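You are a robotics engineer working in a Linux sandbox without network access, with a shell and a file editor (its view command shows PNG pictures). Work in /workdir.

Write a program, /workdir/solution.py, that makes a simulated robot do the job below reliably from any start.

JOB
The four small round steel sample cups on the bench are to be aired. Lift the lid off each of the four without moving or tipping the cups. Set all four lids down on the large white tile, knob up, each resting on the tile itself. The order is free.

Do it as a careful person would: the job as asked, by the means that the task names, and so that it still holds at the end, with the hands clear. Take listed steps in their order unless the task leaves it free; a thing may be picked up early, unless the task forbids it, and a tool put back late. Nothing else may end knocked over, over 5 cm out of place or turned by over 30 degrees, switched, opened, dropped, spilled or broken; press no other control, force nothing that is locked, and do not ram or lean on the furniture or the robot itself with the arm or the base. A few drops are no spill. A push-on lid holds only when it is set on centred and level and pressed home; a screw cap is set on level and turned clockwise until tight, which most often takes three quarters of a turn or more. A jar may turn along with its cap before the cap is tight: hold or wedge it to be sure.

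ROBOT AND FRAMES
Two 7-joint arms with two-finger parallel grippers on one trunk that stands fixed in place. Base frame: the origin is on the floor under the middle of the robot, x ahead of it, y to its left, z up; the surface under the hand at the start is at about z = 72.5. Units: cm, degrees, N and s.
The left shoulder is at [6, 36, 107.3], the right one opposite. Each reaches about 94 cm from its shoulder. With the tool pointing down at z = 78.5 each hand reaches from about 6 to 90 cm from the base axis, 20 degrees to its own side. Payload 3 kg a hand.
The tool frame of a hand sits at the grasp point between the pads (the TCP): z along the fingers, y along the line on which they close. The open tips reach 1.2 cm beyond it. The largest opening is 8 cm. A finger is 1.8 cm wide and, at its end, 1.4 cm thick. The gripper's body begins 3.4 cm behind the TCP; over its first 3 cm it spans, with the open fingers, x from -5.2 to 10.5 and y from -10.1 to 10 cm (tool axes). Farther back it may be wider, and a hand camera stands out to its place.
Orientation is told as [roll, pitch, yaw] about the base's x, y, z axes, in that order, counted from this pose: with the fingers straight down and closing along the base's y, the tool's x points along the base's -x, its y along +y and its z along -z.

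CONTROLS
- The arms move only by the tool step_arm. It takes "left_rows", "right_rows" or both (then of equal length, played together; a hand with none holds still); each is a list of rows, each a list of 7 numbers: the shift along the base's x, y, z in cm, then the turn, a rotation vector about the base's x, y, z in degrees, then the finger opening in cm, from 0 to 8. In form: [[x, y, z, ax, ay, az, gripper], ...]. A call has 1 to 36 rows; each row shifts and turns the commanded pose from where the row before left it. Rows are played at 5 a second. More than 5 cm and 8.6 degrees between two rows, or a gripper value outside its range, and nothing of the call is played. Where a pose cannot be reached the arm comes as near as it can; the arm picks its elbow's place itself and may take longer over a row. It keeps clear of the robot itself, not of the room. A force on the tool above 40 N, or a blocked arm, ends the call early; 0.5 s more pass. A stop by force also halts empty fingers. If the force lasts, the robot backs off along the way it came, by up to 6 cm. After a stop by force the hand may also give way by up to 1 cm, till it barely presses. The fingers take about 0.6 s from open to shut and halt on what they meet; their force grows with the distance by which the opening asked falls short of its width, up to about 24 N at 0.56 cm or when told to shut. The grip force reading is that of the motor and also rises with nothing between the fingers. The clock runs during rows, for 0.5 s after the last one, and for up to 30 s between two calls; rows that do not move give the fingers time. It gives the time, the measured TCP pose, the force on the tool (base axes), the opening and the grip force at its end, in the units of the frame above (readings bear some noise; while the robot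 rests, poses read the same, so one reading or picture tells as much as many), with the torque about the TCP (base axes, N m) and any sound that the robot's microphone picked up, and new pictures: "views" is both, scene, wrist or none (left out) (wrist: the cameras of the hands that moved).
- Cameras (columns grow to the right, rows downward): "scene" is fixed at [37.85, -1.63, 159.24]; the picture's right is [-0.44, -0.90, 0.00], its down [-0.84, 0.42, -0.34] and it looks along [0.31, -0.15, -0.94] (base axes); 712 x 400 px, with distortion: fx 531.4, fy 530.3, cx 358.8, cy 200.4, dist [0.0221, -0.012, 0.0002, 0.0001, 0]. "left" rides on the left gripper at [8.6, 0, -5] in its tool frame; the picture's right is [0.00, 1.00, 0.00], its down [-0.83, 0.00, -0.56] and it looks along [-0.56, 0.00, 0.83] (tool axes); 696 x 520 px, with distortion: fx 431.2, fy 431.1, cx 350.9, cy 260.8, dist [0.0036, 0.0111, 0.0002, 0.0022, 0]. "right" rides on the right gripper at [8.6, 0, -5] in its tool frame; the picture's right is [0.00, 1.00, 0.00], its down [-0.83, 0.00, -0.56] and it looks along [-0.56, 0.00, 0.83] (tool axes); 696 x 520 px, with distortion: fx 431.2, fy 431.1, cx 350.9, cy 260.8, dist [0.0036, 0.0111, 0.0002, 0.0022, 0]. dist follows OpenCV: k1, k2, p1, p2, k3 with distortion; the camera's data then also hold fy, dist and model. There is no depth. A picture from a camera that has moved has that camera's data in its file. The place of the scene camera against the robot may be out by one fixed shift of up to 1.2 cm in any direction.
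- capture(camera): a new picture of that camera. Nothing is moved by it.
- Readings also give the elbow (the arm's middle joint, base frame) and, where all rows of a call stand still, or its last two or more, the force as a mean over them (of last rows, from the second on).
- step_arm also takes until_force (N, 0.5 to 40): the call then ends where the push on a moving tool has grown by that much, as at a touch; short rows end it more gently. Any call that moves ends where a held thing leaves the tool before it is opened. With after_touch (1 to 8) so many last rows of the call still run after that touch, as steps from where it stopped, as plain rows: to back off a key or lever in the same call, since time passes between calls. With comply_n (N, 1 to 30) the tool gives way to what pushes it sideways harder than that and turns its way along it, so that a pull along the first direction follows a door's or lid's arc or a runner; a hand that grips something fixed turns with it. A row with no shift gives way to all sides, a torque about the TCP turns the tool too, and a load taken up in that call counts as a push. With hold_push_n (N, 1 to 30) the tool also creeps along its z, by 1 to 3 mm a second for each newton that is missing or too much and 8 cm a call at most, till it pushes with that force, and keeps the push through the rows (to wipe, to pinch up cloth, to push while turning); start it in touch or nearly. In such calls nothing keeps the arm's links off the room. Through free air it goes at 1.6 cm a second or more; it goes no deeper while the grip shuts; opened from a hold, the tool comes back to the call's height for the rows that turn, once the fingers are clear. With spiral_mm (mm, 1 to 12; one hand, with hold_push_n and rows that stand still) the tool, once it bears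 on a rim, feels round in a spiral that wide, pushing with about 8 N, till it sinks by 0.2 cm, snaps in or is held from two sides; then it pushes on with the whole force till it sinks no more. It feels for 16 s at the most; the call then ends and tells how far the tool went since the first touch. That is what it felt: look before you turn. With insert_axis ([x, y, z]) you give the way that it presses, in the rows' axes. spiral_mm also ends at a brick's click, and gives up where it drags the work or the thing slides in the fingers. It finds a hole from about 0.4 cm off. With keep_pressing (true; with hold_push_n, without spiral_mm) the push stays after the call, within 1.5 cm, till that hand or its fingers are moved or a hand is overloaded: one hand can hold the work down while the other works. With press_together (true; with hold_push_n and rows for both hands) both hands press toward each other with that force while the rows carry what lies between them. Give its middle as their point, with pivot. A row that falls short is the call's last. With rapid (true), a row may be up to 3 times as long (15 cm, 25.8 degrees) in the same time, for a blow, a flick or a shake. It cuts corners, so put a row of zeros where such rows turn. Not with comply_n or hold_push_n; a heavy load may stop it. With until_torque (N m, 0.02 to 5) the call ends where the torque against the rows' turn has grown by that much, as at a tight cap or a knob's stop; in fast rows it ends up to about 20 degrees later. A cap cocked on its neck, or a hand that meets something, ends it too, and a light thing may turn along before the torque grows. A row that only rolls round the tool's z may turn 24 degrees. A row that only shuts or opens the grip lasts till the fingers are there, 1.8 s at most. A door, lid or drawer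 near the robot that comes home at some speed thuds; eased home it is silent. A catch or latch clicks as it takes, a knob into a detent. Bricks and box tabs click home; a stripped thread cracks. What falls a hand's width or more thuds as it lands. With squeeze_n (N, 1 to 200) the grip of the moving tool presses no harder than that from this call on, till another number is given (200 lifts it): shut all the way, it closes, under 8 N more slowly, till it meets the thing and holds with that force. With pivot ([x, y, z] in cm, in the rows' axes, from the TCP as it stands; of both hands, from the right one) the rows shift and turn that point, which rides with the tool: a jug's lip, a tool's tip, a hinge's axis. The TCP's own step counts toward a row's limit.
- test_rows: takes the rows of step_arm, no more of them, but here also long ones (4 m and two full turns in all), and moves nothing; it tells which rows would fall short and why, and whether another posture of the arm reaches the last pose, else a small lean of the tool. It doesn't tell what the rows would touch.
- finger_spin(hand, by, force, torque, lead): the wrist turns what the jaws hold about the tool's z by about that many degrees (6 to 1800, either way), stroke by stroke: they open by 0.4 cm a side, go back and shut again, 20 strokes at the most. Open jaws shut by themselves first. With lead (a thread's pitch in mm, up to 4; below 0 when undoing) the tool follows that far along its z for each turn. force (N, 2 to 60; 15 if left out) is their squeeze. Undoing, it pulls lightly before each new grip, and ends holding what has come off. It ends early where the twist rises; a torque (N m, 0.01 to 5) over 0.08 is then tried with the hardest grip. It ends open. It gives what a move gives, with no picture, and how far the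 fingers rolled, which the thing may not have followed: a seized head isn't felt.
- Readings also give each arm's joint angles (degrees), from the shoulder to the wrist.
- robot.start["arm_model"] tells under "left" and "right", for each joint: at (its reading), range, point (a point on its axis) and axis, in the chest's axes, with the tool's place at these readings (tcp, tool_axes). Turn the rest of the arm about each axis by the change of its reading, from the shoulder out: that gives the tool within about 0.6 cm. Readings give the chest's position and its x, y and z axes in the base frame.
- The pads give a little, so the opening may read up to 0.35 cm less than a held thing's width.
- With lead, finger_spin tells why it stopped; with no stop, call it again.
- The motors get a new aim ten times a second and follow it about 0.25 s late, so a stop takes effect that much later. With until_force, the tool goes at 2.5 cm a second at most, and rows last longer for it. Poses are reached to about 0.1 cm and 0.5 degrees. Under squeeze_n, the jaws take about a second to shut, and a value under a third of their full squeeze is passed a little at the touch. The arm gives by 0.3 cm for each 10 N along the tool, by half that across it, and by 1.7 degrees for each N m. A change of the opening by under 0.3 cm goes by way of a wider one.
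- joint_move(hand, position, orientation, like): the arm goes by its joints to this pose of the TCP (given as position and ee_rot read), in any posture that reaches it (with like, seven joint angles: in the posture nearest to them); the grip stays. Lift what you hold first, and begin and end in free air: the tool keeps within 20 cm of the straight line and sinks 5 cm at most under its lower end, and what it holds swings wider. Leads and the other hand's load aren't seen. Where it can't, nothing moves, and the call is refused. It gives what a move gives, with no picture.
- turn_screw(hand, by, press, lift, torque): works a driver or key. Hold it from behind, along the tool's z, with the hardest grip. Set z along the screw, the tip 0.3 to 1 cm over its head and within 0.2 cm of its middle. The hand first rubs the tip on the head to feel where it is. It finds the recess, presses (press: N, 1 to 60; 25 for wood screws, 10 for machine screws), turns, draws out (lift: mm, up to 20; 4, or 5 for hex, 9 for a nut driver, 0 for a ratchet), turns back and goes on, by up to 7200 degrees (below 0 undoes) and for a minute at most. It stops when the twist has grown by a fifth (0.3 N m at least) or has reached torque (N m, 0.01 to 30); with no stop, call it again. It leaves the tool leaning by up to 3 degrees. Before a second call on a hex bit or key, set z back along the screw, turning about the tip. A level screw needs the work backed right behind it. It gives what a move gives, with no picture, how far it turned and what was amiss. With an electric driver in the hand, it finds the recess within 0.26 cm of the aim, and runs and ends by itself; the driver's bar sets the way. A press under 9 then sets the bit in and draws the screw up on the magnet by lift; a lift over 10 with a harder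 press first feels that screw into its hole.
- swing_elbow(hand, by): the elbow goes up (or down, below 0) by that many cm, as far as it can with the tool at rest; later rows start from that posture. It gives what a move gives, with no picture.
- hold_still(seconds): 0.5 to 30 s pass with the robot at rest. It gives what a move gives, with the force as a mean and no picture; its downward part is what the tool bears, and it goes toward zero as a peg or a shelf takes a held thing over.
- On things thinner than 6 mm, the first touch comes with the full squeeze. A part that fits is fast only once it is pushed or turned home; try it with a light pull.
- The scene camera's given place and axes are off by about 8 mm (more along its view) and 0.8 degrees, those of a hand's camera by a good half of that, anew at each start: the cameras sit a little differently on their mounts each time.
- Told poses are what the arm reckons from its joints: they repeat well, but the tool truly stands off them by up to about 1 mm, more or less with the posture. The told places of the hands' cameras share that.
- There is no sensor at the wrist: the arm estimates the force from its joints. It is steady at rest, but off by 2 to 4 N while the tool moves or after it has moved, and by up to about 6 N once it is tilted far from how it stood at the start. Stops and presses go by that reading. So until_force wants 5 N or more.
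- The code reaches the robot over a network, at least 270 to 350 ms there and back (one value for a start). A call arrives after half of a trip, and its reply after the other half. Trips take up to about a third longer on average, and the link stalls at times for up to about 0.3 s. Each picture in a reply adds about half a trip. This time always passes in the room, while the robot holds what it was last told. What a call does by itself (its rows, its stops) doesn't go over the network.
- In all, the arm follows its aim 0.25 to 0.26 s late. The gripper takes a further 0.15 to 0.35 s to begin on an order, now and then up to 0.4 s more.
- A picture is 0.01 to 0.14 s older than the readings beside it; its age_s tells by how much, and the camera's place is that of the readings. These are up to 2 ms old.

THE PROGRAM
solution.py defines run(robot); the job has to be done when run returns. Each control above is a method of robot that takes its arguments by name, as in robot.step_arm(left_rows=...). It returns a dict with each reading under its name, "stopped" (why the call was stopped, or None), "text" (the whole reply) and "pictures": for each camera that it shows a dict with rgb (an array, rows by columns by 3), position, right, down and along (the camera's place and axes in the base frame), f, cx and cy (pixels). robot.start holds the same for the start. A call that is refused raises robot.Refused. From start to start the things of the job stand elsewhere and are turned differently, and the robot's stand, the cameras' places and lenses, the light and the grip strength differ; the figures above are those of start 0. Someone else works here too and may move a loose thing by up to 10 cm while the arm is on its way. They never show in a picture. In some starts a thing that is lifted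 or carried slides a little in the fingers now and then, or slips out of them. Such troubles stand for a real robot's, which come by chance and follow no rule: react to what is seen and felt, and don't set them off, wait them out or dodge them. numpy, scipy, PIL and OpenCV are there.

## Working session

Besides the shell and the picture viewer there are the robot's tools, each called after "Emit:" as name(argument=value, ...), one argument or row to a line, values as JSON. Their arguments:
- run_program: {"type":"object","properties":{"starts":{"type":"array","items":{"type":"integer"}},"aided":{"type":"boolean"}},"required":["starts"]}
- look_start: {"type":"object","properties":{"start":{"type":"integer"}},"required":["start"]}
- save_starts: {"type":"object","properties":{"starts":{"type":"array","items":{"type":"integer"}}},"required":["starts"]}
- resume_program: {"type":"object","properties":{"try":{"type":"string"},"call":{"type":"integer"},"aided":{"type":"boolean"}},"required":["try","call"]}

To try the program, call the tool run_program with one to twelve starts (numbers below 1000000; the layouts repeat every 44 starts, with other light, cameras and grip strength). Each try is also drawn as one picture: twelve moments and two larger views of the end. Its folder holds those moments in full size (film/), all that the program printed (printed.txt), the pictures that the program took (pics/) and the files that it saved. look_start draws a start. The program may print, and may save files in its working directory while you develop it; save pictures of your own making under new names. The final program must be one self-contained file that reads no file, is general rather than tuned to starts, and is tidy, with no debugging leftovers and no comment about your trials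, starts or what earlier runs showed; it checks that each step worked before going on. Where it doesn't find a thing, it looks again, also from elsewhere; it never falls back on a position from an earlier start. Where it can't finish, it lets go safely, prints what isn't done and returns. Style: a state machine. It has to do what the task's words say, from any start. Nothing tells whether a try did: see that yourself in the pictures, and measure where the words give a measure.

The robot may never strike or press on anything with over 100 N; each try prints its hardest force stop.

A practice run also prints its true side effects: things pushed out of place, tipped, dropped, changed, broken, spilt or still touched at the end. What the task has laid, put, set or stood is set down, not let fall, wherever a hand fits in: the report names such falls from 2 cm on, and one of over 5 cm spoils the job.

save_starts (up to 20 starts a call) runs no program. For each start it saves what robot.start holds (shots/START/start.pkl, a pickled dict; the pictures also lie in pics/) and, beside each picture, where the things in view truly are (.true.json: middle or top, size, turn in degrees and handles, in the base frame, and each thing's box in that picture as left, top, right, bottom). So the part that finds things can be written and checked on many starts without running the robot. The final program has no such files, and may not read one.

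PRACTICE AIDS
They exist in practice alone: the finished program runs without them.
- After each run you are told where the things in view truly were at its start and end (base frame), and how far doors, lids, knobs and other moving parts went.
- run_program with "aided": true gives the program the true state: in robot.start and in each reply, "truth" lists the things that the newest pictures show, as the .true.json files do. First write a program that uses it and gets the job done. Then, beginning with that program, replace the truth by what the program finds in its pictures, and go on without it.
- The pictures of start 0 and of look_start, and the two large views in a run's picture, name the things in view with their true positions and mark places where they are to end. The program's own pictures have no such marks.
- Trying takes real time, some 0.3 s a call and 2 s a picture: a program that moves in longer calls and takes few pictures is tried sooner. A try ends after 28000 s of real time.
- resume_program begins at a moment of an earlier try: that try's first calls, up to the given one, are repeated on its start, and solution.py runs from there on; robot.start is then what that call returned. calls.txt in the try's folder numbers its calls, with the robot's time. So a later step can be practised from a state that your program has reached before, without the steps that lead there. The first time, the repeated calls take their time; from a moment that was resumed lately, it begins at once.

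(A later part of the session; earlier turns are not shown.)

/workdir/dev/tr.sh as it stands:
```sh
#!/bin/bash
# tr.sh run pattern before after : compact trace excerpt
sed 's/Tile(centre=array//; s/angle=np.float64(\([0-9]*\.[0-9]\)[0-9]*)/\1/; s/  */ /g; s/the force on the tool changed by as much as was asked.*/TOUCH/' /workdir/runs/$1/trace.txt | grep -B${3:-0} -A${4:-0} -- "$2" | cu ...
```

Emit:
run_program(
  starts=[84,110,51,72,83,50,77,59,61,55,86,122],
)

```text
start 84: the program ran to its end; ended at 137 s after 68 calls; force stops 0; side effects: none; picture: runs/014_start84/film.png
truly, at the start (base frame, cm): domed cup lid middle [80.8, 17.8, 77.6], turned -90.0 degrees; large white tile middle [60.6, -26.4, 72.8], turned -88.0 degrees; domed cup lid middle [80.9, 10.8, 77.6], turned -67.0 degrees; domed cup lid middle [81.4, -2.9, 77.6], turned -21.0 degrees; flat cup lid middle [81.5, -16.3, 77.6], turned 25.0 degrees; amber rubber tube middle [74.8, 32.1, 72.9]; steel sample cup middle [81.5, -16.3, 74.6], turned 25.0 degrees; steel sample cup middle [80.8, 17.8, 74.6], turned -90.0 degrees; pipette plunger middle [82.8, 26.5, 73.8], slid to -0.0 (shut 0.0, open 1.2); steel sample cup middle [80.9, 10.8, 74.6], turned -67.0 degrees; bath mains switch middle [84.9, -6.4, 81.3], turned to 0.0 degrees (shut 0.0, open 90.0); bath temperature dial middle [84.5, 6.5, 81.3], turned to 0.0 degrees (shut 0.0, open 260.0); steel sample cup middle [81.4, -2.9, 74.6], turned -21.0 degrees; bagged buffer salt bottle middle [85.3, 42.2, 75.8], turned -88.0 degrees; pipette middle [94.6, 28.8, 73.3], turned 15.0 degrees; napkin pack middle [76.9, -57.7, 77.6], turned -80.0 degrees
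truly, at the end (base frame, cm): domed cup lid middle [57.5, -18.3, 74.3], turned -91.0 degrees; large white tile middle [60.6, -26.4, 72.8], turned -88.0 degrees; domed cup lid middle [63.1, -23.7, 74.3], turned -67.0 degrees; domed cup lid middle [58.1, -29.3, 74.3], turned -21.0 degrees; flat cup lid middle [62.9, -34.8, 74.3], turned 25.0 degrees; steel sample cup middle [81.5, -16.3, 74.6], turned 25.0 degrees; bath mains switch middle [84.9, -6.4, 81.3], turned to 0.0 degrees (shut 0.0, open 90.0)
truly, parts that move: pipette plunger slides from 0 (shut) to 12 (open) mm: -0 at the start, -0 to -0 on the way, -0 at the end; bath mains switch turns from 0 (shut) to 90 (open) degrees: 0 at the start, 0 to 0 on the way, 0 at the end; bath temperature dial turns from 0 (shut) to 260 (open) degrees: 0 at the start, 0 to 0 on the way, 0 at the end; hot plate dial turns from 0 (shut) to 270 (open) degrees: 0 at the start, 0 to 0 on the way, 0 at the end
Done: all four lids rest on the tile, knob up.

start 110: the program ran to its end; ended at 156 s after 84 calls; force stops 0; side effects: none; picture: runs/014_start110/film.png
truly, at the start (base frame, cm): domed cup lid middle [55.8, 12.8, 77.6], turned -90.0 degrees; large white tile middle [37.2, -14.6, 72.8], turned 105.0 degrees; domed cup lid middle [55.9, 5.8, 77.6], turned -67.0 degrees; domed cup lid middle [56.4, -7.9, 77.6], turned -21.0 degrees; flat cup lid middle [56.5, -21.3, 77.6], turned 25.0 degrees; knobbed hole cap middle [69.8, 8.2, 95.6], turned -89.0 degrees; wide steel ring middle [69.8, 8.2, 95.0], turned -89.0 degrees; narrow steel ring middle [69.8, 8.2, 95.0], turned -89.0 degrees; bath temperature dial middle [59.5, 1.5, 81.3], turned to 0.0 degrees (shut 0.0, open 260.0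); steel sample cup middle [55.8, 12.8, 74.6], turned -90.0 degrees; bath mains switch middle [59.9, -11.4, 81.3], turned to 0.0 degrees (shut 0.0, open 90.0); pipette plunger middle [57.8, 21.5, 73.8], slid to -0.0 (shut 0.0, open 1.2); knobbed hole cap middle [70.2, -14.5, 95.6], turned -89.0 degrees; wide steel ring middle [70.2, -14.5, 95.0], turned -89.0 degrees; narrow steel ring middle [70.2, -14.5, 95.0], turned -89.0 degrees; knobbed hole cap middle [70.0, -3.2, 95.6], turned -89.0 degrees
truly, at the end (base frame, cm): domed cup lid middle [32.6, -7.1, 74.3], turned -90.0 degrees; large white tile middle [37.2, -14.6, 72.8], turned 105.0 degrees; domed cup lid middle [35.6, -18.0, 74.3], turned -67.0 degrees; domed cup lid middle [41.9, -22.0, 74.3], turned -21.0 degrees; flat cup lid middle [38.6, -11.4, 74.3], turned 23.0 degrees; bath mains switch middle [59.9, -11.4, 81.3], turned to 0.0 degrees (shut 0.0, open 90.0); napkin pack middle [51.9, -62.7, 77.6], turned -80.0 degrees; steel sample cup middle [56.4, -7.9, 74.6], turned -21.0 degrees; bath temperature dial middle [59.5, 1.5, 81.3], turned to 0.0 degrees (shut 0.0, open 260.0); steel sample cup middle [56.5, -21.3, 74.6], turned 25.0 degrees; knobbed hole cap middle [70.2, -14.5, 95.6], turned -89.0 degrees; wide steel ring middle [70.2, -14.5, 95.0], turned -89.0 degrees; narrow steel ring middle [70.2, -14.5, 95.0], turned -89.0 degrees; knobbed hole cap middle [70.0, -3.2, 95.6], turned -89.0 degrees; wide steel ring middle [70.0, -3.2, 95.0], turned -89.0 degrees; narrow steel ring middle [70.0, -3.2, 95.0], turned -89.0 degrees
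truly, parts that move: bath temperature dial turns from 0 (shut) to 260 (open) degrees: 0 at the start, 0 to 0 on the way, 0 at the end; bath mains switch turns from 0 (shut) to 90 (open) degrees: 0 at the start, 0 to 0 on the way, 0 at the end; pipette plunger slides from 0 (shut) to 12 (open) mm: -0 at the start, -0 to -0 on the way, -0 at the end; hot plate dial turns from 0 (shut) to 270 (open) degrees: 0 at the start, 0 to 0 on the way, 0 at the end
Done: all four lids rest on the tile, knob up.

start 51: the program ran to its end; ended at 114 s after 66 calls; force stops 0; side effects: none; picture: runs/014_start51/film.png
truly, at the start (base frame, cm): domed cup lid middle [50.8, 17.8, 77.6], turned -90.0 degrees; large white tile middle [35.6, -2.0, 72.8], turned 90.0 degrees; domed cup lid middle [50.9, 10.8, 77.6], turned -67.0 degrees; domed cup lid middle [51.4, -2.9, 77.6], turned -21.0 degrees; flat cup lid middle [51.5, -16.3, 77.6], turned 25.0 degrees; knobbed hole cap middle [64.8, 13.2, 95.6], turned -89.0 degrees; wide steel ring middle [64.8, 13.2, 95.0], turned -89.0 degrees; narrow steel ring middle [64.8, 13.2, 95.0], turned -89.0 degrees; knobbed hole cap middle [65.2, -9.5, 95.6], turned -89.0 degrees; wide steel ring middle [65.2, -9.5, 95.0], turned -89.0 degrees; narrow steel ring middle [65.2, -9.5, 95.0], turned -89.0 degrees; bath mains switch middle [54.9, -6.4, 81.3], turned to 0.0 degrees (shut 0.0, open 90.0); black vial cap middle [67.8, -5.4, 100.3], turned -60.0 degrees; knobbed hole cap middle [65.0, 1.8, 95.6], turned -89.0 degrees; wide steel ring middle [65.0, 1.8, 95.0], turned -89.0 degrees; narrow steel ring middle [65.0, 1.8, 95.0], turned -89.0 degrees
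truly, at the end (base frame, cm): domed cup lid middle [33.1, 6.4, 74.3], turned -95.0 degrees; large white tile middle [35.6, -2.0, 72.8], turned 90.0 degrees; domed cup lid middle [38.1, 0.9, 74.3], turned -67.0 degrees; domed cup lid middle [33.1, -4.8, 74.3], turned -21.0 degrees; flat cup lid middle [38.2, -10.3, 74.3], turned 23.0 degrees; bath mains switch middle [54.9, -6.4, 81.3], turned to 0.0 degrees (shut 0.0, open 90.0); bath temperature dial middle [54.5, 6.5, 81.3], turned to 0.0 degrees (shut 0.0, open 260.0); knobbed hole cap middle [65.0, 1.8, 95.6], turned -89.0 degrees; wide steel ring middle [65.0, 1.8, 95.0], turned -89.0 degrees; narrow steel ring middle [65.0, 1.8, 95.0], turned -89.0 degrees; steel sample cup middle [51.4, -2.9, 74.6], turned -21.0 degrees; knobbed hole cap middle [65.2, -9.5, 95.6], turned -89.0 degrees; wide steel ring middle [65.2, -9.5, 95.0], turned -89.0 degrees; narrow steel ring middle [65.2, -9.5, 95.0], turned -89.0 degrees; black vial cap middle [67.8, -5.4, 100.3], turned -60.0 degrees; steel sample cup middle [50.9, 10.8, 74.6], turned -67.0 degrees
truly, parts that move: bath mains switch turns from 0 (shut) to 90 (open) degrees: 0 at the start, 0 to 0 on the way, 0 at the end; pipette plunger slides from 0 (shut) to 12 (open) mm: -0 at the start, -0 to -0 on the way, -0 at the end; bath temperature dial turns from 0 (shut) to 260 (open) degrees: 0 at the start, 0 to 0 on the way, 0 at the end
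Done: all four lids rest on the tile, knob up.

start 72: the program ran to its end; ended at 125 s after 70 calls; force stops 1, the hardest at 40 N; side effects: none; picture: runs/014_start72/film.png
truly, at the start (base frame, cm): domed cup lid middle [50.8, 17.8, 77.6], turned -90.0 degrees; large white tile middle [35.4, 4.7, 72.8], turned -101.0 degrees; domed cup lid middle [50.9, 10.8, 77.6], turned -67.0 degrees; domed cup lid middle [51.4, -2.9, 77.6], turned -21.0 degrees; flat cup lid middle [51.5, -16.3, 77.6], turned 25.0 degrees; steel sample cup middle [51.5, -16.3, 74.6], turned 25.0 degrees; bath mains switch middle [54.9, -6.4, 81.3], turned to 0.0 degrees (shut 0.0, open 90.0); narrow steel ring middle [65.2, -9.5, 95.0], turned -89.0 degrees; wide steel ring middle [65.2, -9.5, 95.0], turned -89.0 degrees; knobbed hole cap middle [65.2, -9.5, 95.6], turned -89.0 degrees; narrow steel ring middle [64.8, 13.2, 95.0], turned -89.0 degrees; wide steel ring middle [64.8, 13.2, 95.0], turned -89.0 degrees; knobbed hole cap middle [64.8, 13.2, 95.6], turned -89.0 degrees; pipette plunger middle [52.8, 26.5, 73.8], slid to -0.0 (shut 0.0, open 1.2); pipette middle [64.6, 28.8, 73.3], turned 15.0 degrees; bagged buffer salt bottle middle [55.3, 42.2, 75.8], turned -88.0 degrees
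truly, at the end (base frame, cm): domed cup lid middle [38.2, 7.2, 74.3], turned -90.0 degrees; large white tile middle [35.4, 4.7, 72.8], turned -101.0 degrees; domed cup lid middle [32.2, 2.6, 74.3], turned -66.0 degrees; domed cup lid middle [36.3, -3.9, 74.3], turned -21.0 degrees; flat cup lid middle [34.3, 13.6, 74.3], turned 25.0 degrees; bath temperature dial middle [54.5, 6.5, 81.3], turned to 0.0 degrees (shut 0.0, open 260.0); napkin pack middle [46.9, -57.7, 77.6], turned -80.0 degrees; bath mains switch middle [54.9, -6.4, 81.3], turned to 0.0 degrees (shut 0.0, open 90.0); knobbed hole cap middle [65.0, 1.8, 95.6], turned -89.0 degrees; wide steel ring middle [65.0, 1.8, 95.0], turned -89.0 degrees; narrow steel ring middle [65.0, 1.8, 95.0], turned -89.0 degrees; knobbed hole cap middle [64.8, 13.2, 95.6], turned -89.0 degrees; wide steel ring middle [64.8, 13.2, 95.0], turned -89.0 degrees; narrow steel ring middle [64.8, 13.2, 95.0], turned -89.0 degrees; steel sample cup middle [50.9, 10.8, 74.6], turned -67.0 degrees; hot plate dial middle [57.2, -52.7, 78.8], turned to 0.0 degrees (shut 0.0, open 270.0)
truly, parts that move: bath mains switch turns from 0 (shut) to 90 (open) degrees: 0 at the start, 0 to 0 on the way, 0 at the end; pipette plunger slides from 0 (shut) to 12 (open) mm: -0 at the start, -0 to -0 on the way, -0 at the end; bath temperature dial turns from 0 (shut) to 260 (open) degrees: 0 at the start, 0 to 0 on the way, 0 at the end; hot plate dial turns from 0 (shut) to 270 (open) degrees: 0 at the start, 0 to 0 on the way, 0 at the end
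Done: all four lids rest on the tile, knob up.

start 83: the program ran to its end; ended at 147 s after 82 calls; force stops 0; side effects: none; picture: runs/014_start83/film.png
truly, at the start (base frame, cm): domed cup lid middle [55.8, 22.8, 77.6], turned -90.0 degrees; large white tile middle [36.7, -4.0, 72.8], turned -94.0 degrees; domed cup lid middle [55.9, 15.8, 77.6], turned -67.0 degrees; domed cup lid middle [56.4, 2.1, 77.6], turned -21.0 degrees; flat cup lid middle [56.5, -11.3, 77.6], turned 25.0 degrees; pipette plunger middle [57.8, 31.5, 73.8], slid to -0.0 (shut 0.0, open 1.2); knobbed hole cap middle [70.2, -4.5, 95.6], turned -89.0 degrees; wide steel ring middle [70.2, -4.5, 95.0], turned -89.0 degrees; narrow steel ring middle [70.2, -4.5, 95.0], turned -89.0 degrees; pipette middle [69.6, 33.8, 73.3], turned 15.0 degrees; amber rubber tube middle [49.8, 37.1, 72.9]; steel sample cup middle [55.8, 22.8, 74.6], turned -90.0 degrees; narrow steel ring middle [69.8, 18.2, 95.0], turned -89.0 degrees; wide steel ring middle [69.8, 18.2, 95.0], turned -89.0 degrees; knobbed hole cap middle [69.8, 18.2, 95.6], turned -89.0 degrees; bagged buffer salt bottle middle [60.3, 47.2, 75.8], turned -88.0 degrees
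truly, at the end (base frame, cm): domed cup lid middle [39.8, -1.4, 74.3], turned -100.0 degrees; large white tile middle [36.7, -4.0, 72.8], turned -94.0 degrees; domed cup lid middle [35.4, 4.6, 74.3], turned -67.0 degrees; domed cup lid middle [34.5, -6.6, 74.3], turned -21.0 degrees; flat cup lid middle [39.0, -12.7, 74.3], turned 25.0 degrees; bath mains switch middle [59.9, -1.4, 81.3], turned to 0.0 degrees (shut 0.0, open 90.0); bath temperature dial middle [59.5, 11.5, 81.3], turned to 0.0 degrees (shut 0.0, open 260.0); steel sample cup middle [56.4, 2.1, 74.6], turned -21.0 degrees; knobbed hole cap middle [70.2, -4.5, 95.6], turned -89.0 degrees; steel sample cup middle [56.5, -11.3, 74.6], turned 25.0 degrees; wide steel ring middle [70.2, -4.5, 95.0], turned -89.0 degrees; narrow steel ring middle [70.2, -4.5, 95.0], turned -89.0 degrees; amber rubber tube middle [49.8, 37.1, 72.9]; knobbed hole cap middle [70.0, 6.8, 95.6], turned -89.0 degrees; wide steel ring middle [70.0, 6.8, 95.0], turned -89.0 degrees; narrow steel ring middle [70.0, 6.8, 95.0], turned -89.0 degrees
truly, parts that move: pipette plunger slides from 0 (shut) to 12 (open) mm: -0 at the start, -0 to -0 on the way, -0 at the end; bath temperature dial turns from 0 (shut) to 260 (open) degrees: 0 at the start, 0 to 0 on the way, 0 at the end; hot plate dial turns from 0 (shut) to 270 (open) degrees: 0 at the start, 0 to 0 on the way, 0 at the end; bath mains switch turns from 0 (shut) to 90 (open) degrees: 0 at the start, 0 to 0 on the way, 0 at the end
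Trying again: the lid slipped out of the fingers.
Done: all four lids rest on the tile, knob up.

start 50: the program ran to its end; ended at 124 s after 70 calls; force stops 0; side effects: none; picture: runs/014_start50/film.png
truly, at the start (base frame, cm): domed cup lid middle [50.8, 17.8, 77.6], turned -90.0 degrees; large white tile middle [38.5, 2.7, 72.8], turned -87.0 degrees; domed cup lid middle [50.9, 10.8, 77.6], turned -67.0 degrees; domed cup lid middle [51.4, -2.9, 77.6], turned -21.0 degrees; flat cup lid middle [51.5, -16.3, 77.6], turned 25.0 degrees; narrow steel ring middle [64.8, 13.2, 95.0], turned -89.0 degrees; wide steel ring middle [64.8, 13.2, 95.0], turned -89.0 degrees; knobbed hole cap middle [64.8, 13.2, 95.6], turned -89.0 degrees; narrow steel ring middle [76.5, 13.4, 95.0], turned -89.0 degrees; wide steel ring middle [76.5, 13.4, 95.0], turned -89.0 degrees; knobbed hole cap middle [76.5, 13.4, 95.6], turned -89.0 degrees; narrow steel ring middle [65.2, -9.5, 95.0], turned -89.0 degrees; wide steel ring middle [65.2, -9.5, 95.0], turned -89.0 degrees; knobbed hole cap middle [65.2, -9.5, 95.6], turned -89.0 degrees; bath mains switch middle [54.9, -6.4, 81.3], turned to 0.0 degrees (shut 0.0, open 90.0); steel sample cup middle [51.5, -16.3, 74.6], turned 25.0 degrees
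truly, at the end (base frame, cm): domed cup lid middle [40.9, 5.4, 74.3], turned -90.0 degrees; large white tile middle [38.5, 2.7, 72.8], turned -87.0 degrees; domed cup lid middle [36.3, -0.3, 74.3], turned -67.0 degrees; domed cup lid middle [41.4, -5.6, 74.3], turned -21.0 degrees; flat cup lid middle [35.7, 10.9, 74.3], turned 25.0 degrees; bath temperature dial middle [54.5, 6.5, 81.3], turned to 0.0 degrees (shut 0.0, open 260.0); bath mains switch middle [54.9, -6.4, 81.3], turned to 0.0 degrees (shut 0.0, open 90.0); knobbed hole cap middle [65.0, 1.8, 95.6], turned -89.0 degrees; wide steel ring middle [65.0, 1.8, 95.0], turned -89.0 degrees; narrow steel ring middle [65.0, 1.8, 95.0], turned -89.0 degrees; napkin pack middle [46.9, -57.7, 77.6], turned -81.0 degrees; knobbed hole cap middle [64.8, 13.2, 95.6], turned -89.0 degrees; wide steel ring middle [64.8, 13.2, 95.0], turned -89.0 degrees; narrow steel ring middle [64.8, 13.2, 95.0], turned -89.0 degrees; knobbed hole cap middle [65.2, -9.5, 95.6], turned -89.0 degrees; wide steel ring middle [65.2, -9.5, 95.0], turned -89.0 degrees
truly, parts that move: bath mains switch turns from 0 (shut) to 90 (open) degrees: 0 at the start, 0 to 0 on the way, 0 at the end; bath temperature dial turns from 0 (shut) to 260 (open) degrees: 0 at the start, 0 to 0 on the way, 0 at the end; pipette plunger slides from 0 (shut) to 12 (open) mm: -0 at the start, -0 to -0 on the way, -0 at the end
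Done: all four lids rest on the tile, knob up.

start 77: the program ran to its end; ended at 166 s after 91 calls; force stops 0; side effects: none; picture: runs/014_start77/film.png
truly, at the start (base frame, cm): domed cup lid middle [75.8, 22.8, 77.6], turned -90.0 degrees; large white tile middle [60.6, -15.5, 72.8], turned 75.0 degrees; domed cup lid middle [75.9, 15.8, 77.6], turned -67.0 degrees; domed cup lid middle [76.4, 2.1, 77.6], turned -21.0 degrees; flat cup lid middle [76.5, -11.3, 77.6], turned 25.0 degrees; amber rubber tube middle [69.8, 37.1, 72.9]; steel sample cup middle [75.8, 22.8, 74.6], turned -90.0 degrees; pipette plunger middle [77.8, 31.5, 73.8], slid to -0.0 (shut 0.0, open 1.2); steel sample cup middle [76.5, -11.3, 74.6], turned 25.0 degrees; steel sample cup middle [75.9, 15.8, 74.6], turned -67.0 degrees; bath temperature dial middle [79.5, 11.5, 81.3], turned to 0.0 degrees (shut 0.0, open 260.0); bagged buffer salt bottle middle [80.3, 47.2, 75.8], turned -88.0 degrees; knobbed hole cap middle [89.8, 18.2, 95.6], turned -89.0 degrees; wide steel ring middle [89.8, 18.2, 95.0], turned -89.0 degrees; narrow steel ring middle [89.8, 18.2, 95.0], turned -89.0 degrees; bath mains switch middle [79.9, -1.4, 81.3], turned to 0.0 degrees (shut 0.0, open 90.0)
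truly, at the end (base frame, cm): domed cup lid middle [60.4, -6.6, 74.3], turned -109.0 degrees; large white tile middle [60.6, -15.5, 72.8], turned 75.0 degrees; domed cup lid middle [63.7, -13.3, 74.3], turned -66.0 degrees; domed cup lid middle [57.1, -17.5, 74.3], turned -22.0 degrees; flat cup lid middle [60.6, -24.1, 74.3], turned 25.0 degrees; bath mains switch middle [79.9, -1.4, 81.3], turned to 0.0 degrees (shut 0.0, open 90.0); steel sample cup middle [76.5, -11.3, 74.6], turned 25.0 degrees; knobbed hole cap middle [90.2, -4.5, 95.6], turned -89.0 degrees; wide steel ring middle [90.2, -4.5, 95.0], turned -89.0 degrees; narrow steel ring middle [90.2, -4.5, 95.0], turned -89.0 degrees; steel sample cup middle [76.4, 2.1, 74.6], turned -21.0 degrees; knobbed hole cap middle [90.0, 6.8, 95.6], turned -89.0 degrees; wide steel ring middle [90.0, 6.8, 95.0], turned -89.0 degrees; narrow steel ring middle [90.0, 6.8, 95.0], turned -89.0 degrees; bath temperature dial middle [79.5, 11.5, 81.3], turned to 0.0 degrees (shut 0.0, open 260.0); black vial cap middle [96.6, -3.1, 100.3], turned 0.0 degrees
truly, parts that move: pipette plunger slides from 0 (shut) to 12 (open) mm: -0 at the start, -0 to -0 on the way, -0 at the end; bath temperature dial turns from 0 (shut) to 260 (open) degrees: 0 at the start, 0 to 0 on the way, 0 at the end; bath mains switch turns from 0 (shut) to 90 (open) degrees: 0 at the start, 0 to 0 on the way, 0 at the end; hot plate dial turns from 0 (shut) to 270 (open) degrees: 0 at the start, 0 to 0 on the way, 0 at the end
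Trying again: the lid is not under the hand.
Done: all four lids rest on the tile, knob up.

start 59: the program ran to its end; ended at 127 s after 66 calls; force stops 0; side effects: none; picture: runs/014_start59/film.png
truly, at the start (base frame, cm): domed cup lid middle [80.8, 17.8, 77.6], turned -90.0 degrees; large white tile middle [68.5, -6.3, 72.8], turned -88.0 degrees; domed cup lid middle [80.9, 10.8, 77.6], turned -67.0 degrees; domed cup lid middle [81.4, -2.9, 77.6], turned -21.0 degrees; flat cup lid middle [81.5, -16.3, 77.6], turned 25.0 degrees; amber rubber tube middle [64.1, 75.7, 72.9]; black vial cap middle [72.1, 60.9, 77.0], turned -90.0 degrees; black vial cap middle [71.0, 56.7, 77.0], turned -50.0 degrees; glass sample vial middle [72.1, 60.9, 75.0], turned -90.0 degrees; glass sample vial middle [71.0, 56.7, 75.0], turned -50.0 degrees; steel sample cup middle [81.5, -16.3, 74.6], turned 25.0 degrees; bath mains switch middle [84.9, -6.4, 81.3], turned to 0.0 degrees (shut 0.0, open 90.0); napkin pack middle [76.9, -57.7, 77.6], turned -80.0 degrees
truly, at the end (base frame, cm): domed cup lid middle [65.6, 2.1, 74.3], turned -90.0 degrees; large white tile middle [68.5, -6.3, 72.8], turned -88.0 degrees; domed cup lid middle [70.7, -3.2, 74.3], turned -67.0 degrees; domed cup lid middle [65.9, -9.0, 74.3], turned -21.0 degrees; flat cup lid middle [71.2, -14.7, 74.3], turned 25.0 degrees; bath mains switch middle [84.9, -6.4, 81.3], turned to 0.0 degrees (shut 0.0, open 90.0); wide steel ring middle [95.2, -9.5, 95.0], turned -89.0 degrees; narrow steel ring middle [95.2, -9.5, 95.0], turned -89.0 degrees; bath temperature dial middle [84.5, 6.5, 81.3], turned to 0.0 degrees (shut 0.0, open 260.0); knobbed hole cap middle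 [95.0, 1.8, 95.6], turned -89.0 degrees; wide steel ring middle [95.0, 1.8, 95.0], turned -89.0 degrees; narrow steel ring middle [95.0, 1.8, 95.0], turned -89.0 degrees; steel sample cup middle [81.4, -2.9, 74.6], turned -21.0 degrees; steel sample cup middle [81.5, -16.3, 74.6], turned 25.0 degrees; knobbed hole cap middle [94.8, 13.2, 95.6], turned -89.0 degrees; wide steel ring middle [94.8, 13.2, 95.0], turned -89.0 degrees
truly, parts that move: bath mains switch turns from 0 (shut) to 90 (open) degrees: 0 at the start, 0 to 0 on the way, 0 at the end; bath temperature dial turns from 0 (shut) to 260 (open) degrees: 0 at the start, 0 to 0 on the way, 0 at the end; pipette plunger slides from 0 (shut) to 12 (open) mm: -0 at the start, -0 to -0 on the way, -0 at the end
Done: all four lids rest on the tile, knob up.

start 61: the program ran to its end; ended at 157 s after 84 calls; force stops 0; side effects: none; picture: runs/014_start61/film.png
truly, at the start (base frame, cm): domed cup lid middle [75.8, 22.8, 77.6], turned -90.0 degrees; large white tile middle [58.8, -6.8, 72.8], turned 87.0 degrees; domed cup lid middle [75.9, 15.8, 77.6], turned -67.0 degrees; domed cup lid middle [76.4, 2.1, 77.6], turned -21.0 degrees; flat cup lid middle [76.5, -11.3, 77.6], turned 25.0 degrees; steel sample cup middle [76.5, -11.3, 74.6], turned 25.0 degrees; bath mains switch middle [79.9, -1.4, 81.3], turned to 0.0 degrees (shut 0.0, open 90.0); steel sample cup middle [76.4, 2.1, 74.6], turned -21.0 degrees; narrow steel ring middle [90.2, -4.5, 95.0], turned -89.0 degrees; wide steel ring middle [90.2, -4.5, 95.0], turned -89.0 degrees; knobbed hole cap middle [90.2, -4.5, 95.6], turned -89.0 degrees; bath temperature dial middle [79.5, 11.5, 81.3], turned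 to 0.0 degrees (shut 0.0, open 260.0); black vial cap middle [92.8, -0.4, 100.3], turned -60.0 degrees; narrow steel ring middle [90.0, 6.8, 95.0], turned -89.0 degrees; wide steel ring middle [90.0, 6.8, 95.0], turned -89.0 degrees; knobbed hole cap middle [90.0, 6.8, 95.6], turned -89.0 degrees
truly, at the end (base frame, cm): domed cup lid middle [57.0, 1.5, 74.3], turned -90.0 degrees; large white tile middle [58.8, -6.8, 72.8], turned 87.0 degrees; domed cup lid middle [61.5, -4.3, 74.3], turned -67.0 degrees; domed cup lid middle [56.0, -9.6, 74.3], turned -21.0 degrees; flat cup lid middle [60.8, -15.4, 74.3], turned 25.0 degrees; bath mains switch middle [79.9, -1.4, 81.3], turned to 0.0 degrees (shut 0.0, open 90.0); knobbed hole cap middle [90.2, -4.5, 95.6], turned -89.0 degrees; wide steel ring middle [90.2, -4.5, 95.0], turned -89.0 degrees; narrow steel ring middle [90.2, -4.5, 95.0], turned -89.0 degrees; steel sample cup middle [76.5, -11.3, 74.6], turned 25.0 degrees; steel sample cup middle [76.4, 2.1, 74.6], turned -21.0 degrees; bath temperature dial middle [79.5, 11.5, 81.3], turned to 0.0 degrees (shut 0.0, open 260.0); black vial cap middle [92.8, -0.4, 100.3], turned -60.0 degrees; knobbed hole cap middle [90.0, 6.8, 95.6], turned -89.0 degrees; wide steel ring middle [90.0, 6.8, 95.0], turned -89.0 degrees; narrow steel ring middle [90.0, 6.8, 95.0], turned -89.0 degrees
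truly, parts that move: bath mains switch turns from 0 (shut) to 90 (open) degrees: 0 at the start, 0 to 0 on the way, 0 at the end; bath temperature dial turns from 0 (shut) to 260 (open) degrees: 0 at the start, 0 to 0 on the way, 0 at the end; hot plate dial turns from 0 (shut) to 270 (open) degrees: 0 at the start, 0 to 0 on the way, 0 at the end; pipette plunger slides from 0 (shut) to 12 (open) mm: -0 at the start, -0 to -0 on the way, -0 at the end
Done: all four lids rest on the tile, knob up.

start 55: the program ran to its end; ended at 132 s after 70 calls; force stops 0; side effects: none; picture: runs/014_start55/film.png
truly, at the start (base frame, cm): domed cup lid middle [75.8, 7.8, 77.6], turned -90.0 degrees; large white tile middle [59.6, -24.4, 72.8], turned 63.0 degrees; domed cup lid middle [75.9, 0.8, 77.6], turned -67.0 degrees; domed cup lid middle [76.4, -12.9, 77.6], turned -21.0 degrees; flat cup lid middle [76.5, -26.3, 77.6], turned 25.0 degrees; steel sample cup middle [76.5, -26.3, 74.6], turned 25.0 degrees; amber rubber tube middle [69.8, 22.1, 72.9]; bath mains switch middle [79.9, -16.4, 81.3], turned to 0.0 degrees (shut 0.0, open 90.0); steel sample cup middle [75.8, 7.8, 74.6], turned -90.0 degrees; pipette plunger middle [77.8, 16.5, 73.8], slid to -0.0 (shut 0.0, open 1.2); bath temperature dial middle [79.5, -3.5, 81.3], turned to 0.0 degrees (shut 0.0, open 260.0); steel sample cup middle [75.9, 0.8, 74.6], turned -67.0 degrees; steel sample cup middle [76.4, -12.9, 74.6], turned -21.0 degrees; wide steel ring middle [90.2, -19.5, 95.0], turned -89.0 degrees; bagged buffer salt bottle middle [80.3, 32.2, 75.8], turned -88.0 degrees; pipette middle [89.6, 18.8, 73.3], turned 15.0 degrees
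truly, at the end (base frame, cm): domed cup lid middle [61.1, -15.8, 74.3], turned -120.0 degrees; large white tile middle [59.6, -24.4, 72.8], turned 63.0 degrees; domed cup lid middle [63.2, -23.1, 74.3], turned -67.0 degrees; domed cup lid middle [56.1, -25.8, 74.3], turned -21.0 degrees; flat cup lid middle [58.1, -33.1, 74.3], turned 25.0 degrees; bath mains switch middle [79.9, -16.4, 81.3], turned to 0.0 degrees (shut 0.0, open 90.0); steel sample cup middle [76.5, -26.3, 74.6], turned 25.0 degrees; steel sample cup middle [76.4, -12.9, 74.6], turned -21.0 degrees; wide steel ring middle [90.2, -19.5, 95.0], turned -89.0 degrees; bath temperature dial middle [79.5, -3.5, 81.3], turned to 0.0 degrees (shut 0.0, open 260.0); steel sample cup middle [75.9, 0.8, 74.6], turned -67.0 degrees
truly, parts that move: bath mains switch turns from 0 (shut) to 90 (open) degrees: 0 at the start, 0 to 0 on the way, 0 at the end; pipette plunger slides from 0 (shut) to 12 (open) mm: -0 at the start, -0 to -0 on the way, -0 at the end; bath temperature dial turns from 0 (shut) to 260 (open) degrees: 0 at the start, 0 to 0 on the way, 0 at the end; hot plate dial turns from 0 (shut) to 270 (open) degrees: 0 at the start, 0 to 0 on the way, 0 at the end
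Done: all four lids rest on the tile, knob up.

start 86: the program ran to its end; ended at 232 s after 139 calls; force stops 0; side effects: none; picture: runs/014_start86/film.png
truly, at the start (base frame, cm): domed cup lid middle [70.8, 17.8, 77.6], turned -90.0 degrees; large white tile middle [53.2, -16.5, 72.8], turned 118.0 degrees; domed cup lid middle [70.9, 10.8, 77.6], turned -67.0 degrees; domed cup lid middle [71.4, -2.9, 77.6], turned -21.0 degrees; flat cup lid middle [71.5, -16.3, 77.6], turned 25.0 degrees; amber rubber tube middle [64.8, 32.1, 72.9]; steel sample cup middle [71.5, -16.3, 74.6], turned 25.0 degrees; steel sample cup middle [70.8, 17.8, 74.6], turned -90.0 degrees; pipette plunger middle [72.8, 26.5, 73.8], slid to -0.0 (shut 0.0, open 1.2); bath temperature dial middle [74.5, 6.5, 81.3], turned to 0.0 degrees (shut 0.0, open 260.0); steel sample cup middle [70.9, 10.8, 74.6], turned -67.0 degrees; knobbed hole cap middle [84.8, 13.2, 95.6], turned -89.0 degrees; wide steel ring middle [84.8, 13.2, 95.0], turned -89.0 degrees; narrow steel ring middle [84.8, 13.2, 95.0], turned -89.0 degrees; napkin pack middle [66.9, -57.7, 77.6], turned -80.0 degrees; hot plate dial middle [77.2, -52.7, 78.8], turned to 0.0 degrees (shut 0.0, open 270.0)
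truly, at the end (base frame, cm): domed cup lid middle [62.3, 14.5, 73.7], turned -98.0 degrees; large white tile middle [53.2, -16.5, 72.8], turned 118.0 degrees; domed cup lid middle [46.6, -10.1, 74.3], turned -66.0 degrees; domed cup lid middle [53.7, -12.8, 74.3], turned -21.0 degrees; flat cup lid middle [59.4, -22.6, 74.3], turned 25.0 degrees; bath mains switch middle [74.9, -6.4, 81.3], turned to 0.0 degrees (shut 0.0, open 90.0); steel sample cup middle [71.5, -16.3, 74.6], turned 25.0 degrees; knobbed hole cap middle [85.2, -9.5, 95.6], turned -89.0 degrees; wide steel ring middle [85.2, -9.5, 95.0], turned -89.0 degrees; narrow steel ring middle [85.2, -9.5, 95.0], turned -89.0 degrees; steel sample cup middle [71.4, -2.9, 74.6], turned -21.0 degrees; bath temperature dial middle [74.5, 6.5, 81.3], turned to 0.0 degrees (shut 0.0, open 260.0); knobbed hole cap middle [85.0, 1.8, 95.6], turned -89.0 degrees; wide steel ring middle [85.0, 1.8, 95.0], turned -89.0 degrees; narrow steel ring middle [85.0, 1.8, 95.0], turned -89.0 degrees; vial box lid middle [90.7, -4.9, 106.8], turned to -0.0 degrees (shut 0.0, open 160.0)
truly, parts that move: pipette plunger slides from 0 (shut) to 12 (open) mm: -0 at the start, -0 to -0 on the way, -0 at the end; bath temperature dial turns from 0 (shut) to 260 (open) degrees: 0 at the start, 0 to 0 on the way, 0 at the end; hot plate dial turns from 0 (shut) to 270 (open) degrees: 0 at the start, 0 to 0 on the way, 0 at the end; bath mains switch turns from 0 (shut) to 90 (open) degrees: 0 at the start, 0 to 0 on the way, 0 at the end; vial box lid turns from 0 (shut) to 160 (open) degrees: -0 at the start, -0 to -0 on the way, -0 at the end
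Trying again: the lid is not where it was seen.
Trying again: the lid is not where it was seen.
Trying again: the lid is not where it was seen.
Trying again: the lid slipped out of the fingers.
Trying again: the lid is not where it was seen.
Trying again: the lid is not where it was seen.
Trying again: the lid is not where it was seen.
Trying again: the lid is not where it was seen.
Trying again: the lid is not where it was seen.
Trying again: the lid is not where it was seen.
Trying again: the lid is not where it was seen.
Not done: the lid at x 59, y 11 does not rest on the tile.

start 122: the program ran to its end; ended at 127 s after 69 calls; force stops 0; side effects: none; picture: runs/014_start122/film.png
truly, at the start (base frame, cm): domed cup lid middle [51.6, 55.6, 77.6], turned -45.0 degrees; large white tile middle [58.7, 23.2, 72.8], turned 133.0 degrees; domed cup lid middle [56.6, 50.7, 77.6], turned -22.0 degrees; domed cup lid middle [66.7, 41.4, 77.6], turned 24.0 degrees; flat cup lid middle [76.2, 32.0, 77.6], turned 70.0 degrees; bath temperature dial middle [62.2, 50.2, 81.3], turned to 0.0 degrees (shut 0.0, open 260.0); steel sample cup middle [51.6, 55.6, 74.6], turned -45.0 degrees; steel sample cup middle [56.6, 50.7, 74.6], turned -22.0 degrees; amber rubber tube middle [37.3, 61.4, 72.9]; pipette plunger middle [46.9, 63.2, 73.8], slid to -0.0 (shut 0.0, open 1.2); steel sample cup middle [66.7, 41.4, 74.6], turned 24.0 degrees; bath mains switch middle [71.6, 41.4, 81.3], turned to 0.0 degrees (shut 0.0, open 90.0); pipette middle [53.6, 73.2, 73.3], turned 60.0 degrees; bagged buffer salt bottle middle [37.6, 76.0, 75.8], turned -43.0 degrees; water bath middle [75.8, 58.0, 82.7], turned -43.0 degrees; black vial cap middle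 [17.2, 76.2, 77.0], turned -5.0 degrees
truly, at the end (base frame, cm): domed cup lid middle [51.0, 27.4, 74.3], turned -45.0 degrees; large white tile middle [58.7, 23.2, 72.8], turned 133.0 degrees; domed cup lid middle [58.3, 26.9, 74.3], turned -21.0 degrees; domed cup lid middle [58.7, 19.3, 74.3], turned 24.0 degrees; flat cup lid middle [66.2, 18.6, 74.3], turned 70.0 degrees; bath mains switch middle [71.6, 41.4, 81.3], turned to 0.0 degrees (shut 0.0, open 90.0); steel sample cup middle [76.2, 32.0, 74.6], turned 70.0 degrees; steel sample cup middle [66.7, 41.4, 74.6], turned 24.0 degrees; bath temperature dial middle [62.2, 50.2, 81.3], turned to 0.0 degrees (shut 0.0, open 260.0); steel sample cup middle [56.6, 50.7, 74.6], turned -22.0 degrees
truly, parts that move: bath temperature dial turns from 0 (shut) to 260 (open) degrees: 0 at the start, 0 to 0 on the way, 0 at the end; pipette plunger slides from 0 (shut) to 12 (open) mm: -0 at the start, -0 to -0 on the way, -0 at the end; bath mains switch turns from 0 (shut) to 90 (open) degrees: 0 at the start, 0 to 0 on the way, 0 at the end; hot plate dial turns from 0 (shut) to 270 (open) degrees: 0 at the start, 0 to 0 on the way, 0 at the end
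Done: all four lids rest on the tile, knob up.
```

```bash
cd /workdir && echo ---72; dev/tr.sh 014_start72 "stopped" 2 2 330 | grep -v TOUCH | head -30; echo ---86; dev/tr.sh 014_start86 "=>" 0 0 200 | grep -v "^grasp\|^set_down\|^release\|^choose" | head -30
```

```text
---72
play left 29.7 [38.41 7.18 79.95] [ 0.1 -19.9 1.8] 1.08 [ 0.1 -0.8 -0.7] [-30.9 40.2 65.8 146.5 -99.8 44.8 118.5] []
carry => SET_DOWN left ([35.35, 4.83, 73.1 ]), 79.5) [[50.91, 11.14, 76.57], [51.58, -2.62, 76.57], [51.71, -16.01, 76.57]] [50.95 17.71 76.57]
set_down => RELEASE left ([35.35, 4.83, 73.1 ]), 79.5) [[50.91, 11.14, 76.57], [51.58, -2.62, 76.57], [51.71, -16.01, 76.57]] [50.95 17.71 76.57]
play left 34.4 [38.42 7.18 76.12] [ 0.1 -19.9 1.7] 2.96 [-0.2 0. -1. ] [ -34.2 58.4 66. 144.9 -111.3 58.7 118.3] []
--
play left 59.4 [32.4 2.6 79.99] [ -0.2 -20. 1.7] 1.0 [ 0.5 -0.2 -1. ] [ 76.6 17.3 -28.2 149. -68.1 8. 119.1] []
carry => SET_DOWN left ([35.35, 4.86, 73.1 ]), 79.6) [[51.71, -15.96, 76.57], [51.57, -2.58, 76.57], [37.79, 7.3, 73.37]] [51.01 10.83 76.57]
set_down => RELEASE left ([35.35, 4.86, 73.1 ]), 79.6) [[51.71, -15.96, 76.57], [51.57, -2.58, 76.57], [37.79, 7.3, 73.37]] [51.01 10.83 76.57]
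play left 64.1 [32.39 2.58 76.13] [ 0.1 -20.1 1.5] 3.04 [-0.3 -1. -0.7] [ 94.3 31. -43.5 148. -56.6 -4.3 115.6] []
--
aim => GRASP left ([35.32, 4.85, 73.1 ]), 79.7) [[51.7, -15.96, 76.57], [37.78, 7.33, 73.37], [31.92, 2.66, 73.37]] [51.49 -2.88 76.57]
play left 76.7 [51.63 -2.9 79.14] [ -0.2 -19.9 1.6] 2.96 [ 0. -0.4 -0.7] [ 64.6 35.5 -22.9 124.4 -10.9 8.9 59.4] []
play left 78.0 [51.61 -2.95 79.34] [ -0.4 -20. 1.7] 1.44 [ 0.3 -1.6 -1.7] [ 64.8 35.2 -23. 124.5 -10.9 8.9 59.4] ['stops so far: 1, the hardest at 40 N', 'stopped in row 1 (left hand): the force on the tool passed its limit at 40 N (the readings are from after the stop); the commanded pose is now the measured one']
grasp => CARRY left ([35.32, 4.85, 73.1 ]), 79.7) [[51.7, -15.96, 76.57], [37.78, 7.33, 73.37], [31.92, 2.66, 73.37]] [51.49 -2.88 76.57]
play left 79.4 [51.62 -2.98 80.79] [ -0.4 -20. 1.7] 1.0 [ 0. -1.1 -3. ] [ 65.2 33.1 -23.5 125.1 -11.2 10.3 59.1] ['stops so far: 1, the hardest at 40 N']
play left 81.8 [36.54 -3.89 80.12] [ -0.3 -20.1 1.7] 1.0 [ 0.8 0.3 -2.6] [ 93.4 27.6 -37. 142. -14.4 5.8 76.8] ['stops so far: 1, the hardest at 40 N']
carry => SET_DOWN left ([35.32, 4.85, 73.1 ]), 79.7) [[51.7, -15.96, 76.57], [37.78, 7.33, 73.37], [31.92, 2.66, 73.37]] [51.49 -2.88 76.57]
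set_down => RELEASE left ([35.32, 4.85, 73.1 ]), 79.7) [[51.7, -15.96, 76.57], [37.78, 7.33, 73.37], [31.92, 2.66, 73.37]] [51.49 -2.88 76.57]
play left 86.5 [36.5 -3.95 76.41] [ -0.4 -20. 1.7] 3.0 [-0.3 -0.9 -1.9] [ 89.8 33.8 -32.8 140.1 -12.6 1.3 77.2] ['stops so far: 1, the hardest at 40 N']
---86
clear_view => SEEK_TILE right None [] None
seek_tile => SURVEY right ([ 53.55, -15.21, 73.1 ]), 117.6) [] None
--
survey => CHOOSE right ([ 53.32, -16.45, 73.1 ]), 117.7) [[71.14, 10.84, 76.57], [71.74, -16.32, 76.57], [71.66, -2.9, 76.57], [73.83, 19.29, 72.77]] None
--
aim => GRASP right ([ 53.32, -16.45, 73.1 ]), 117.7) [[71.14, 10.84, 76.57], [71.66, -2.9, 76.57], [73.83, 19.29, 72.77]] [ 71.53 -16.35 76.57]
--
--
carry => SET_DOWN right ([ 53.32, -16.45, 73.1 ]), 117.7) [[71.14, 10.84, 76.57], [71.66, -2.9, 76.57], [73.83, 19.29, 72.77]] [ 71.53 -16.35 76.57]
--
--
--
survey => CHOOSE right ([ 53.35, -16.58, 73.1 ]), 117.9) [[71.57, -2.86, 76.57], [59.27, -22.61, 73.37], [71.14, 10.84, 76.57], [73.83, 19.29, 72.77]] [ 71.53 -16.35 76.57]
--
--
aim => SURVEY left ([ 53.35, -16.58, 73.1 ]), 117.9) [[71.57, -2.86, 76.57], [59.27, -22.61, 73.37], [71.14, 10.84, 76.57]] [73.83 19.29 72.77]
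--
survey => CHOOSE left ([ 52.77, -16.5 , 73.1 ]), 117.9) [[70.53, 10.88, 76.57], [71.05, -2.83, 76.57], [59.18, -22.52, 73.37], [73.25, 19.19, 72.77]] [73.83 19.29 72.77]
--
aim => GRASP left ([ 52.77, -16.5 , 73.1 ]), 117.9) [[71.05, -2.83, 76.57], [59.18, -22.52, 73.37], [73.25, 19.19, 72.77]] [70.96 10.64 76.57]
--
--
carry => SET_DOWN left ([ 52.77, -16.5 , 73.1 ]), 117.9) [[71.05, -2.83, 76.57], [59.18, -22.52, 73.37], [73.25, 19.19, 72.77]] [70.96 10.64 76.57]
--
--
--
survey => CHOOSE left ([ 52.79, -16.51, 73.1 ]), 117.9) [[70.89, -2.83, 76.57], [46.28, -10.16, 73.37], [59.09, -22.57, 73.37], [73.25, 19.19, 72.77]] [70.96 10.64 76.57]
--
aim => GRASP left ([ 52.79, -16.51, 73.1 ]), 117.9) [[46.28, -10.16, 73.37], [59.09, -22.57, 73.37], [73.25, 19.19, 72.77]] [71.44 -3.06 76.57]
--
```

```bash
cd /workdir && grep -c "out of reach" runs/014_*/trace.txt; echo ---77; dev/tr.sh 014_start77 "aim => SURVEY" 5 1 260; ls runs/014_start86/pics | grep png | tr '\n' ' '
```

```text
runs/014_start110/trace.txt:0
runs/014_start122/trace.txt:0
runs/014_start50/trace.txt:0
runs/014_start51/trace.txt:0
runs/014_start55/trace.txt:0
runs/014_start59/trace.txt:0
runs/014_start61/trace.txt:0
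runs/014_start72/trace.txt:0
runs/014_start77/trace.txt:0
runs/014_start83/trace.txt:0
runs/014_start84/trace.txt:0
runs/014_start86/trace.txt:0
---77
unwind left 103.1 [ 55.34 -15.43 103.93] [-0.1 0.3 1.2] 7.99 [-0.3 1.3 0.9] [38.5 32. 10.2 78. -5.5 70.5 50.2] []
survey => CHOOSE left ([ 60.74, -15.41, 73.1 ]), 75.4) [[59.52, -6.66, 73.37], [57.37, -17.09, 73.37], [60.81, -24.04, 73.37], [75.62, 15.88, 76.57]] [76.03 22.73 76.57]
choose => AIM left ([ 60.74, -15.41, 73.1 ]), 75.4) [[59.52, -6.66, 73.37], [57.37, -17.09, 73.37], [60.81, -24.04, 73.37], [75.62, 15.88, 76.57]] [59.52 -6.66 73.37]
play left 108.1 [56.39 -6.75 84.92] [ 0.3 -20.3 0.8] 3.0 [-0.9 0.3 0.5] [ 41.1 32.4 -0.5 111.5 -33.6 24.5 70.9] []
play left 110.8 [59.42 -6.68 78.76] [ -0.1 -19.9 0.9] 3.0 [-1.6 -1.1 0.5] [ 40. 43. -1.8 103.9 -33.6 20.8 70. ] []
aim => SURVEY left ([ 60.74, -15.41, 73.1 ]), 75.4) [[57.37, -17.09, 73.37], [60.81, -24.04, 73.37], [75.62, 15.88, 76.57]] [60.15 -6.77 73.37]
play left 114.6 [ 55.67 -15.45 103.93] [0.3 0. 1.6] 7.99 [ 0.3 -1. 1.4] [34.1 33.1 16.3 77.1 -9.6 71.3 52.6] []
000_left.png 000_right.png 000_scene.png 004_scene.png 006_right.png 009_right.png 030_right.png 032_right.png 039_right.png 045_right.png 051_left.png 053_left.png 056_left.png 060_left.png 062_left.png 069_left.png 075_left.png 079_left.png 081_left.png 087_left.png 093_left.png 097_left.png 100_left.png 102_left.png 106_left.png 108_left.png 111_left.png 114_left.png 116_left.png 126_left.png 129_left.png 132_left.png 135_left.png 138_left.png 141_left.png 143_left.png 147_left.png 149_left.png 153_left.png 155_left.png 158_left.png 161_left.png 165_left.png 167_left.png 
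```

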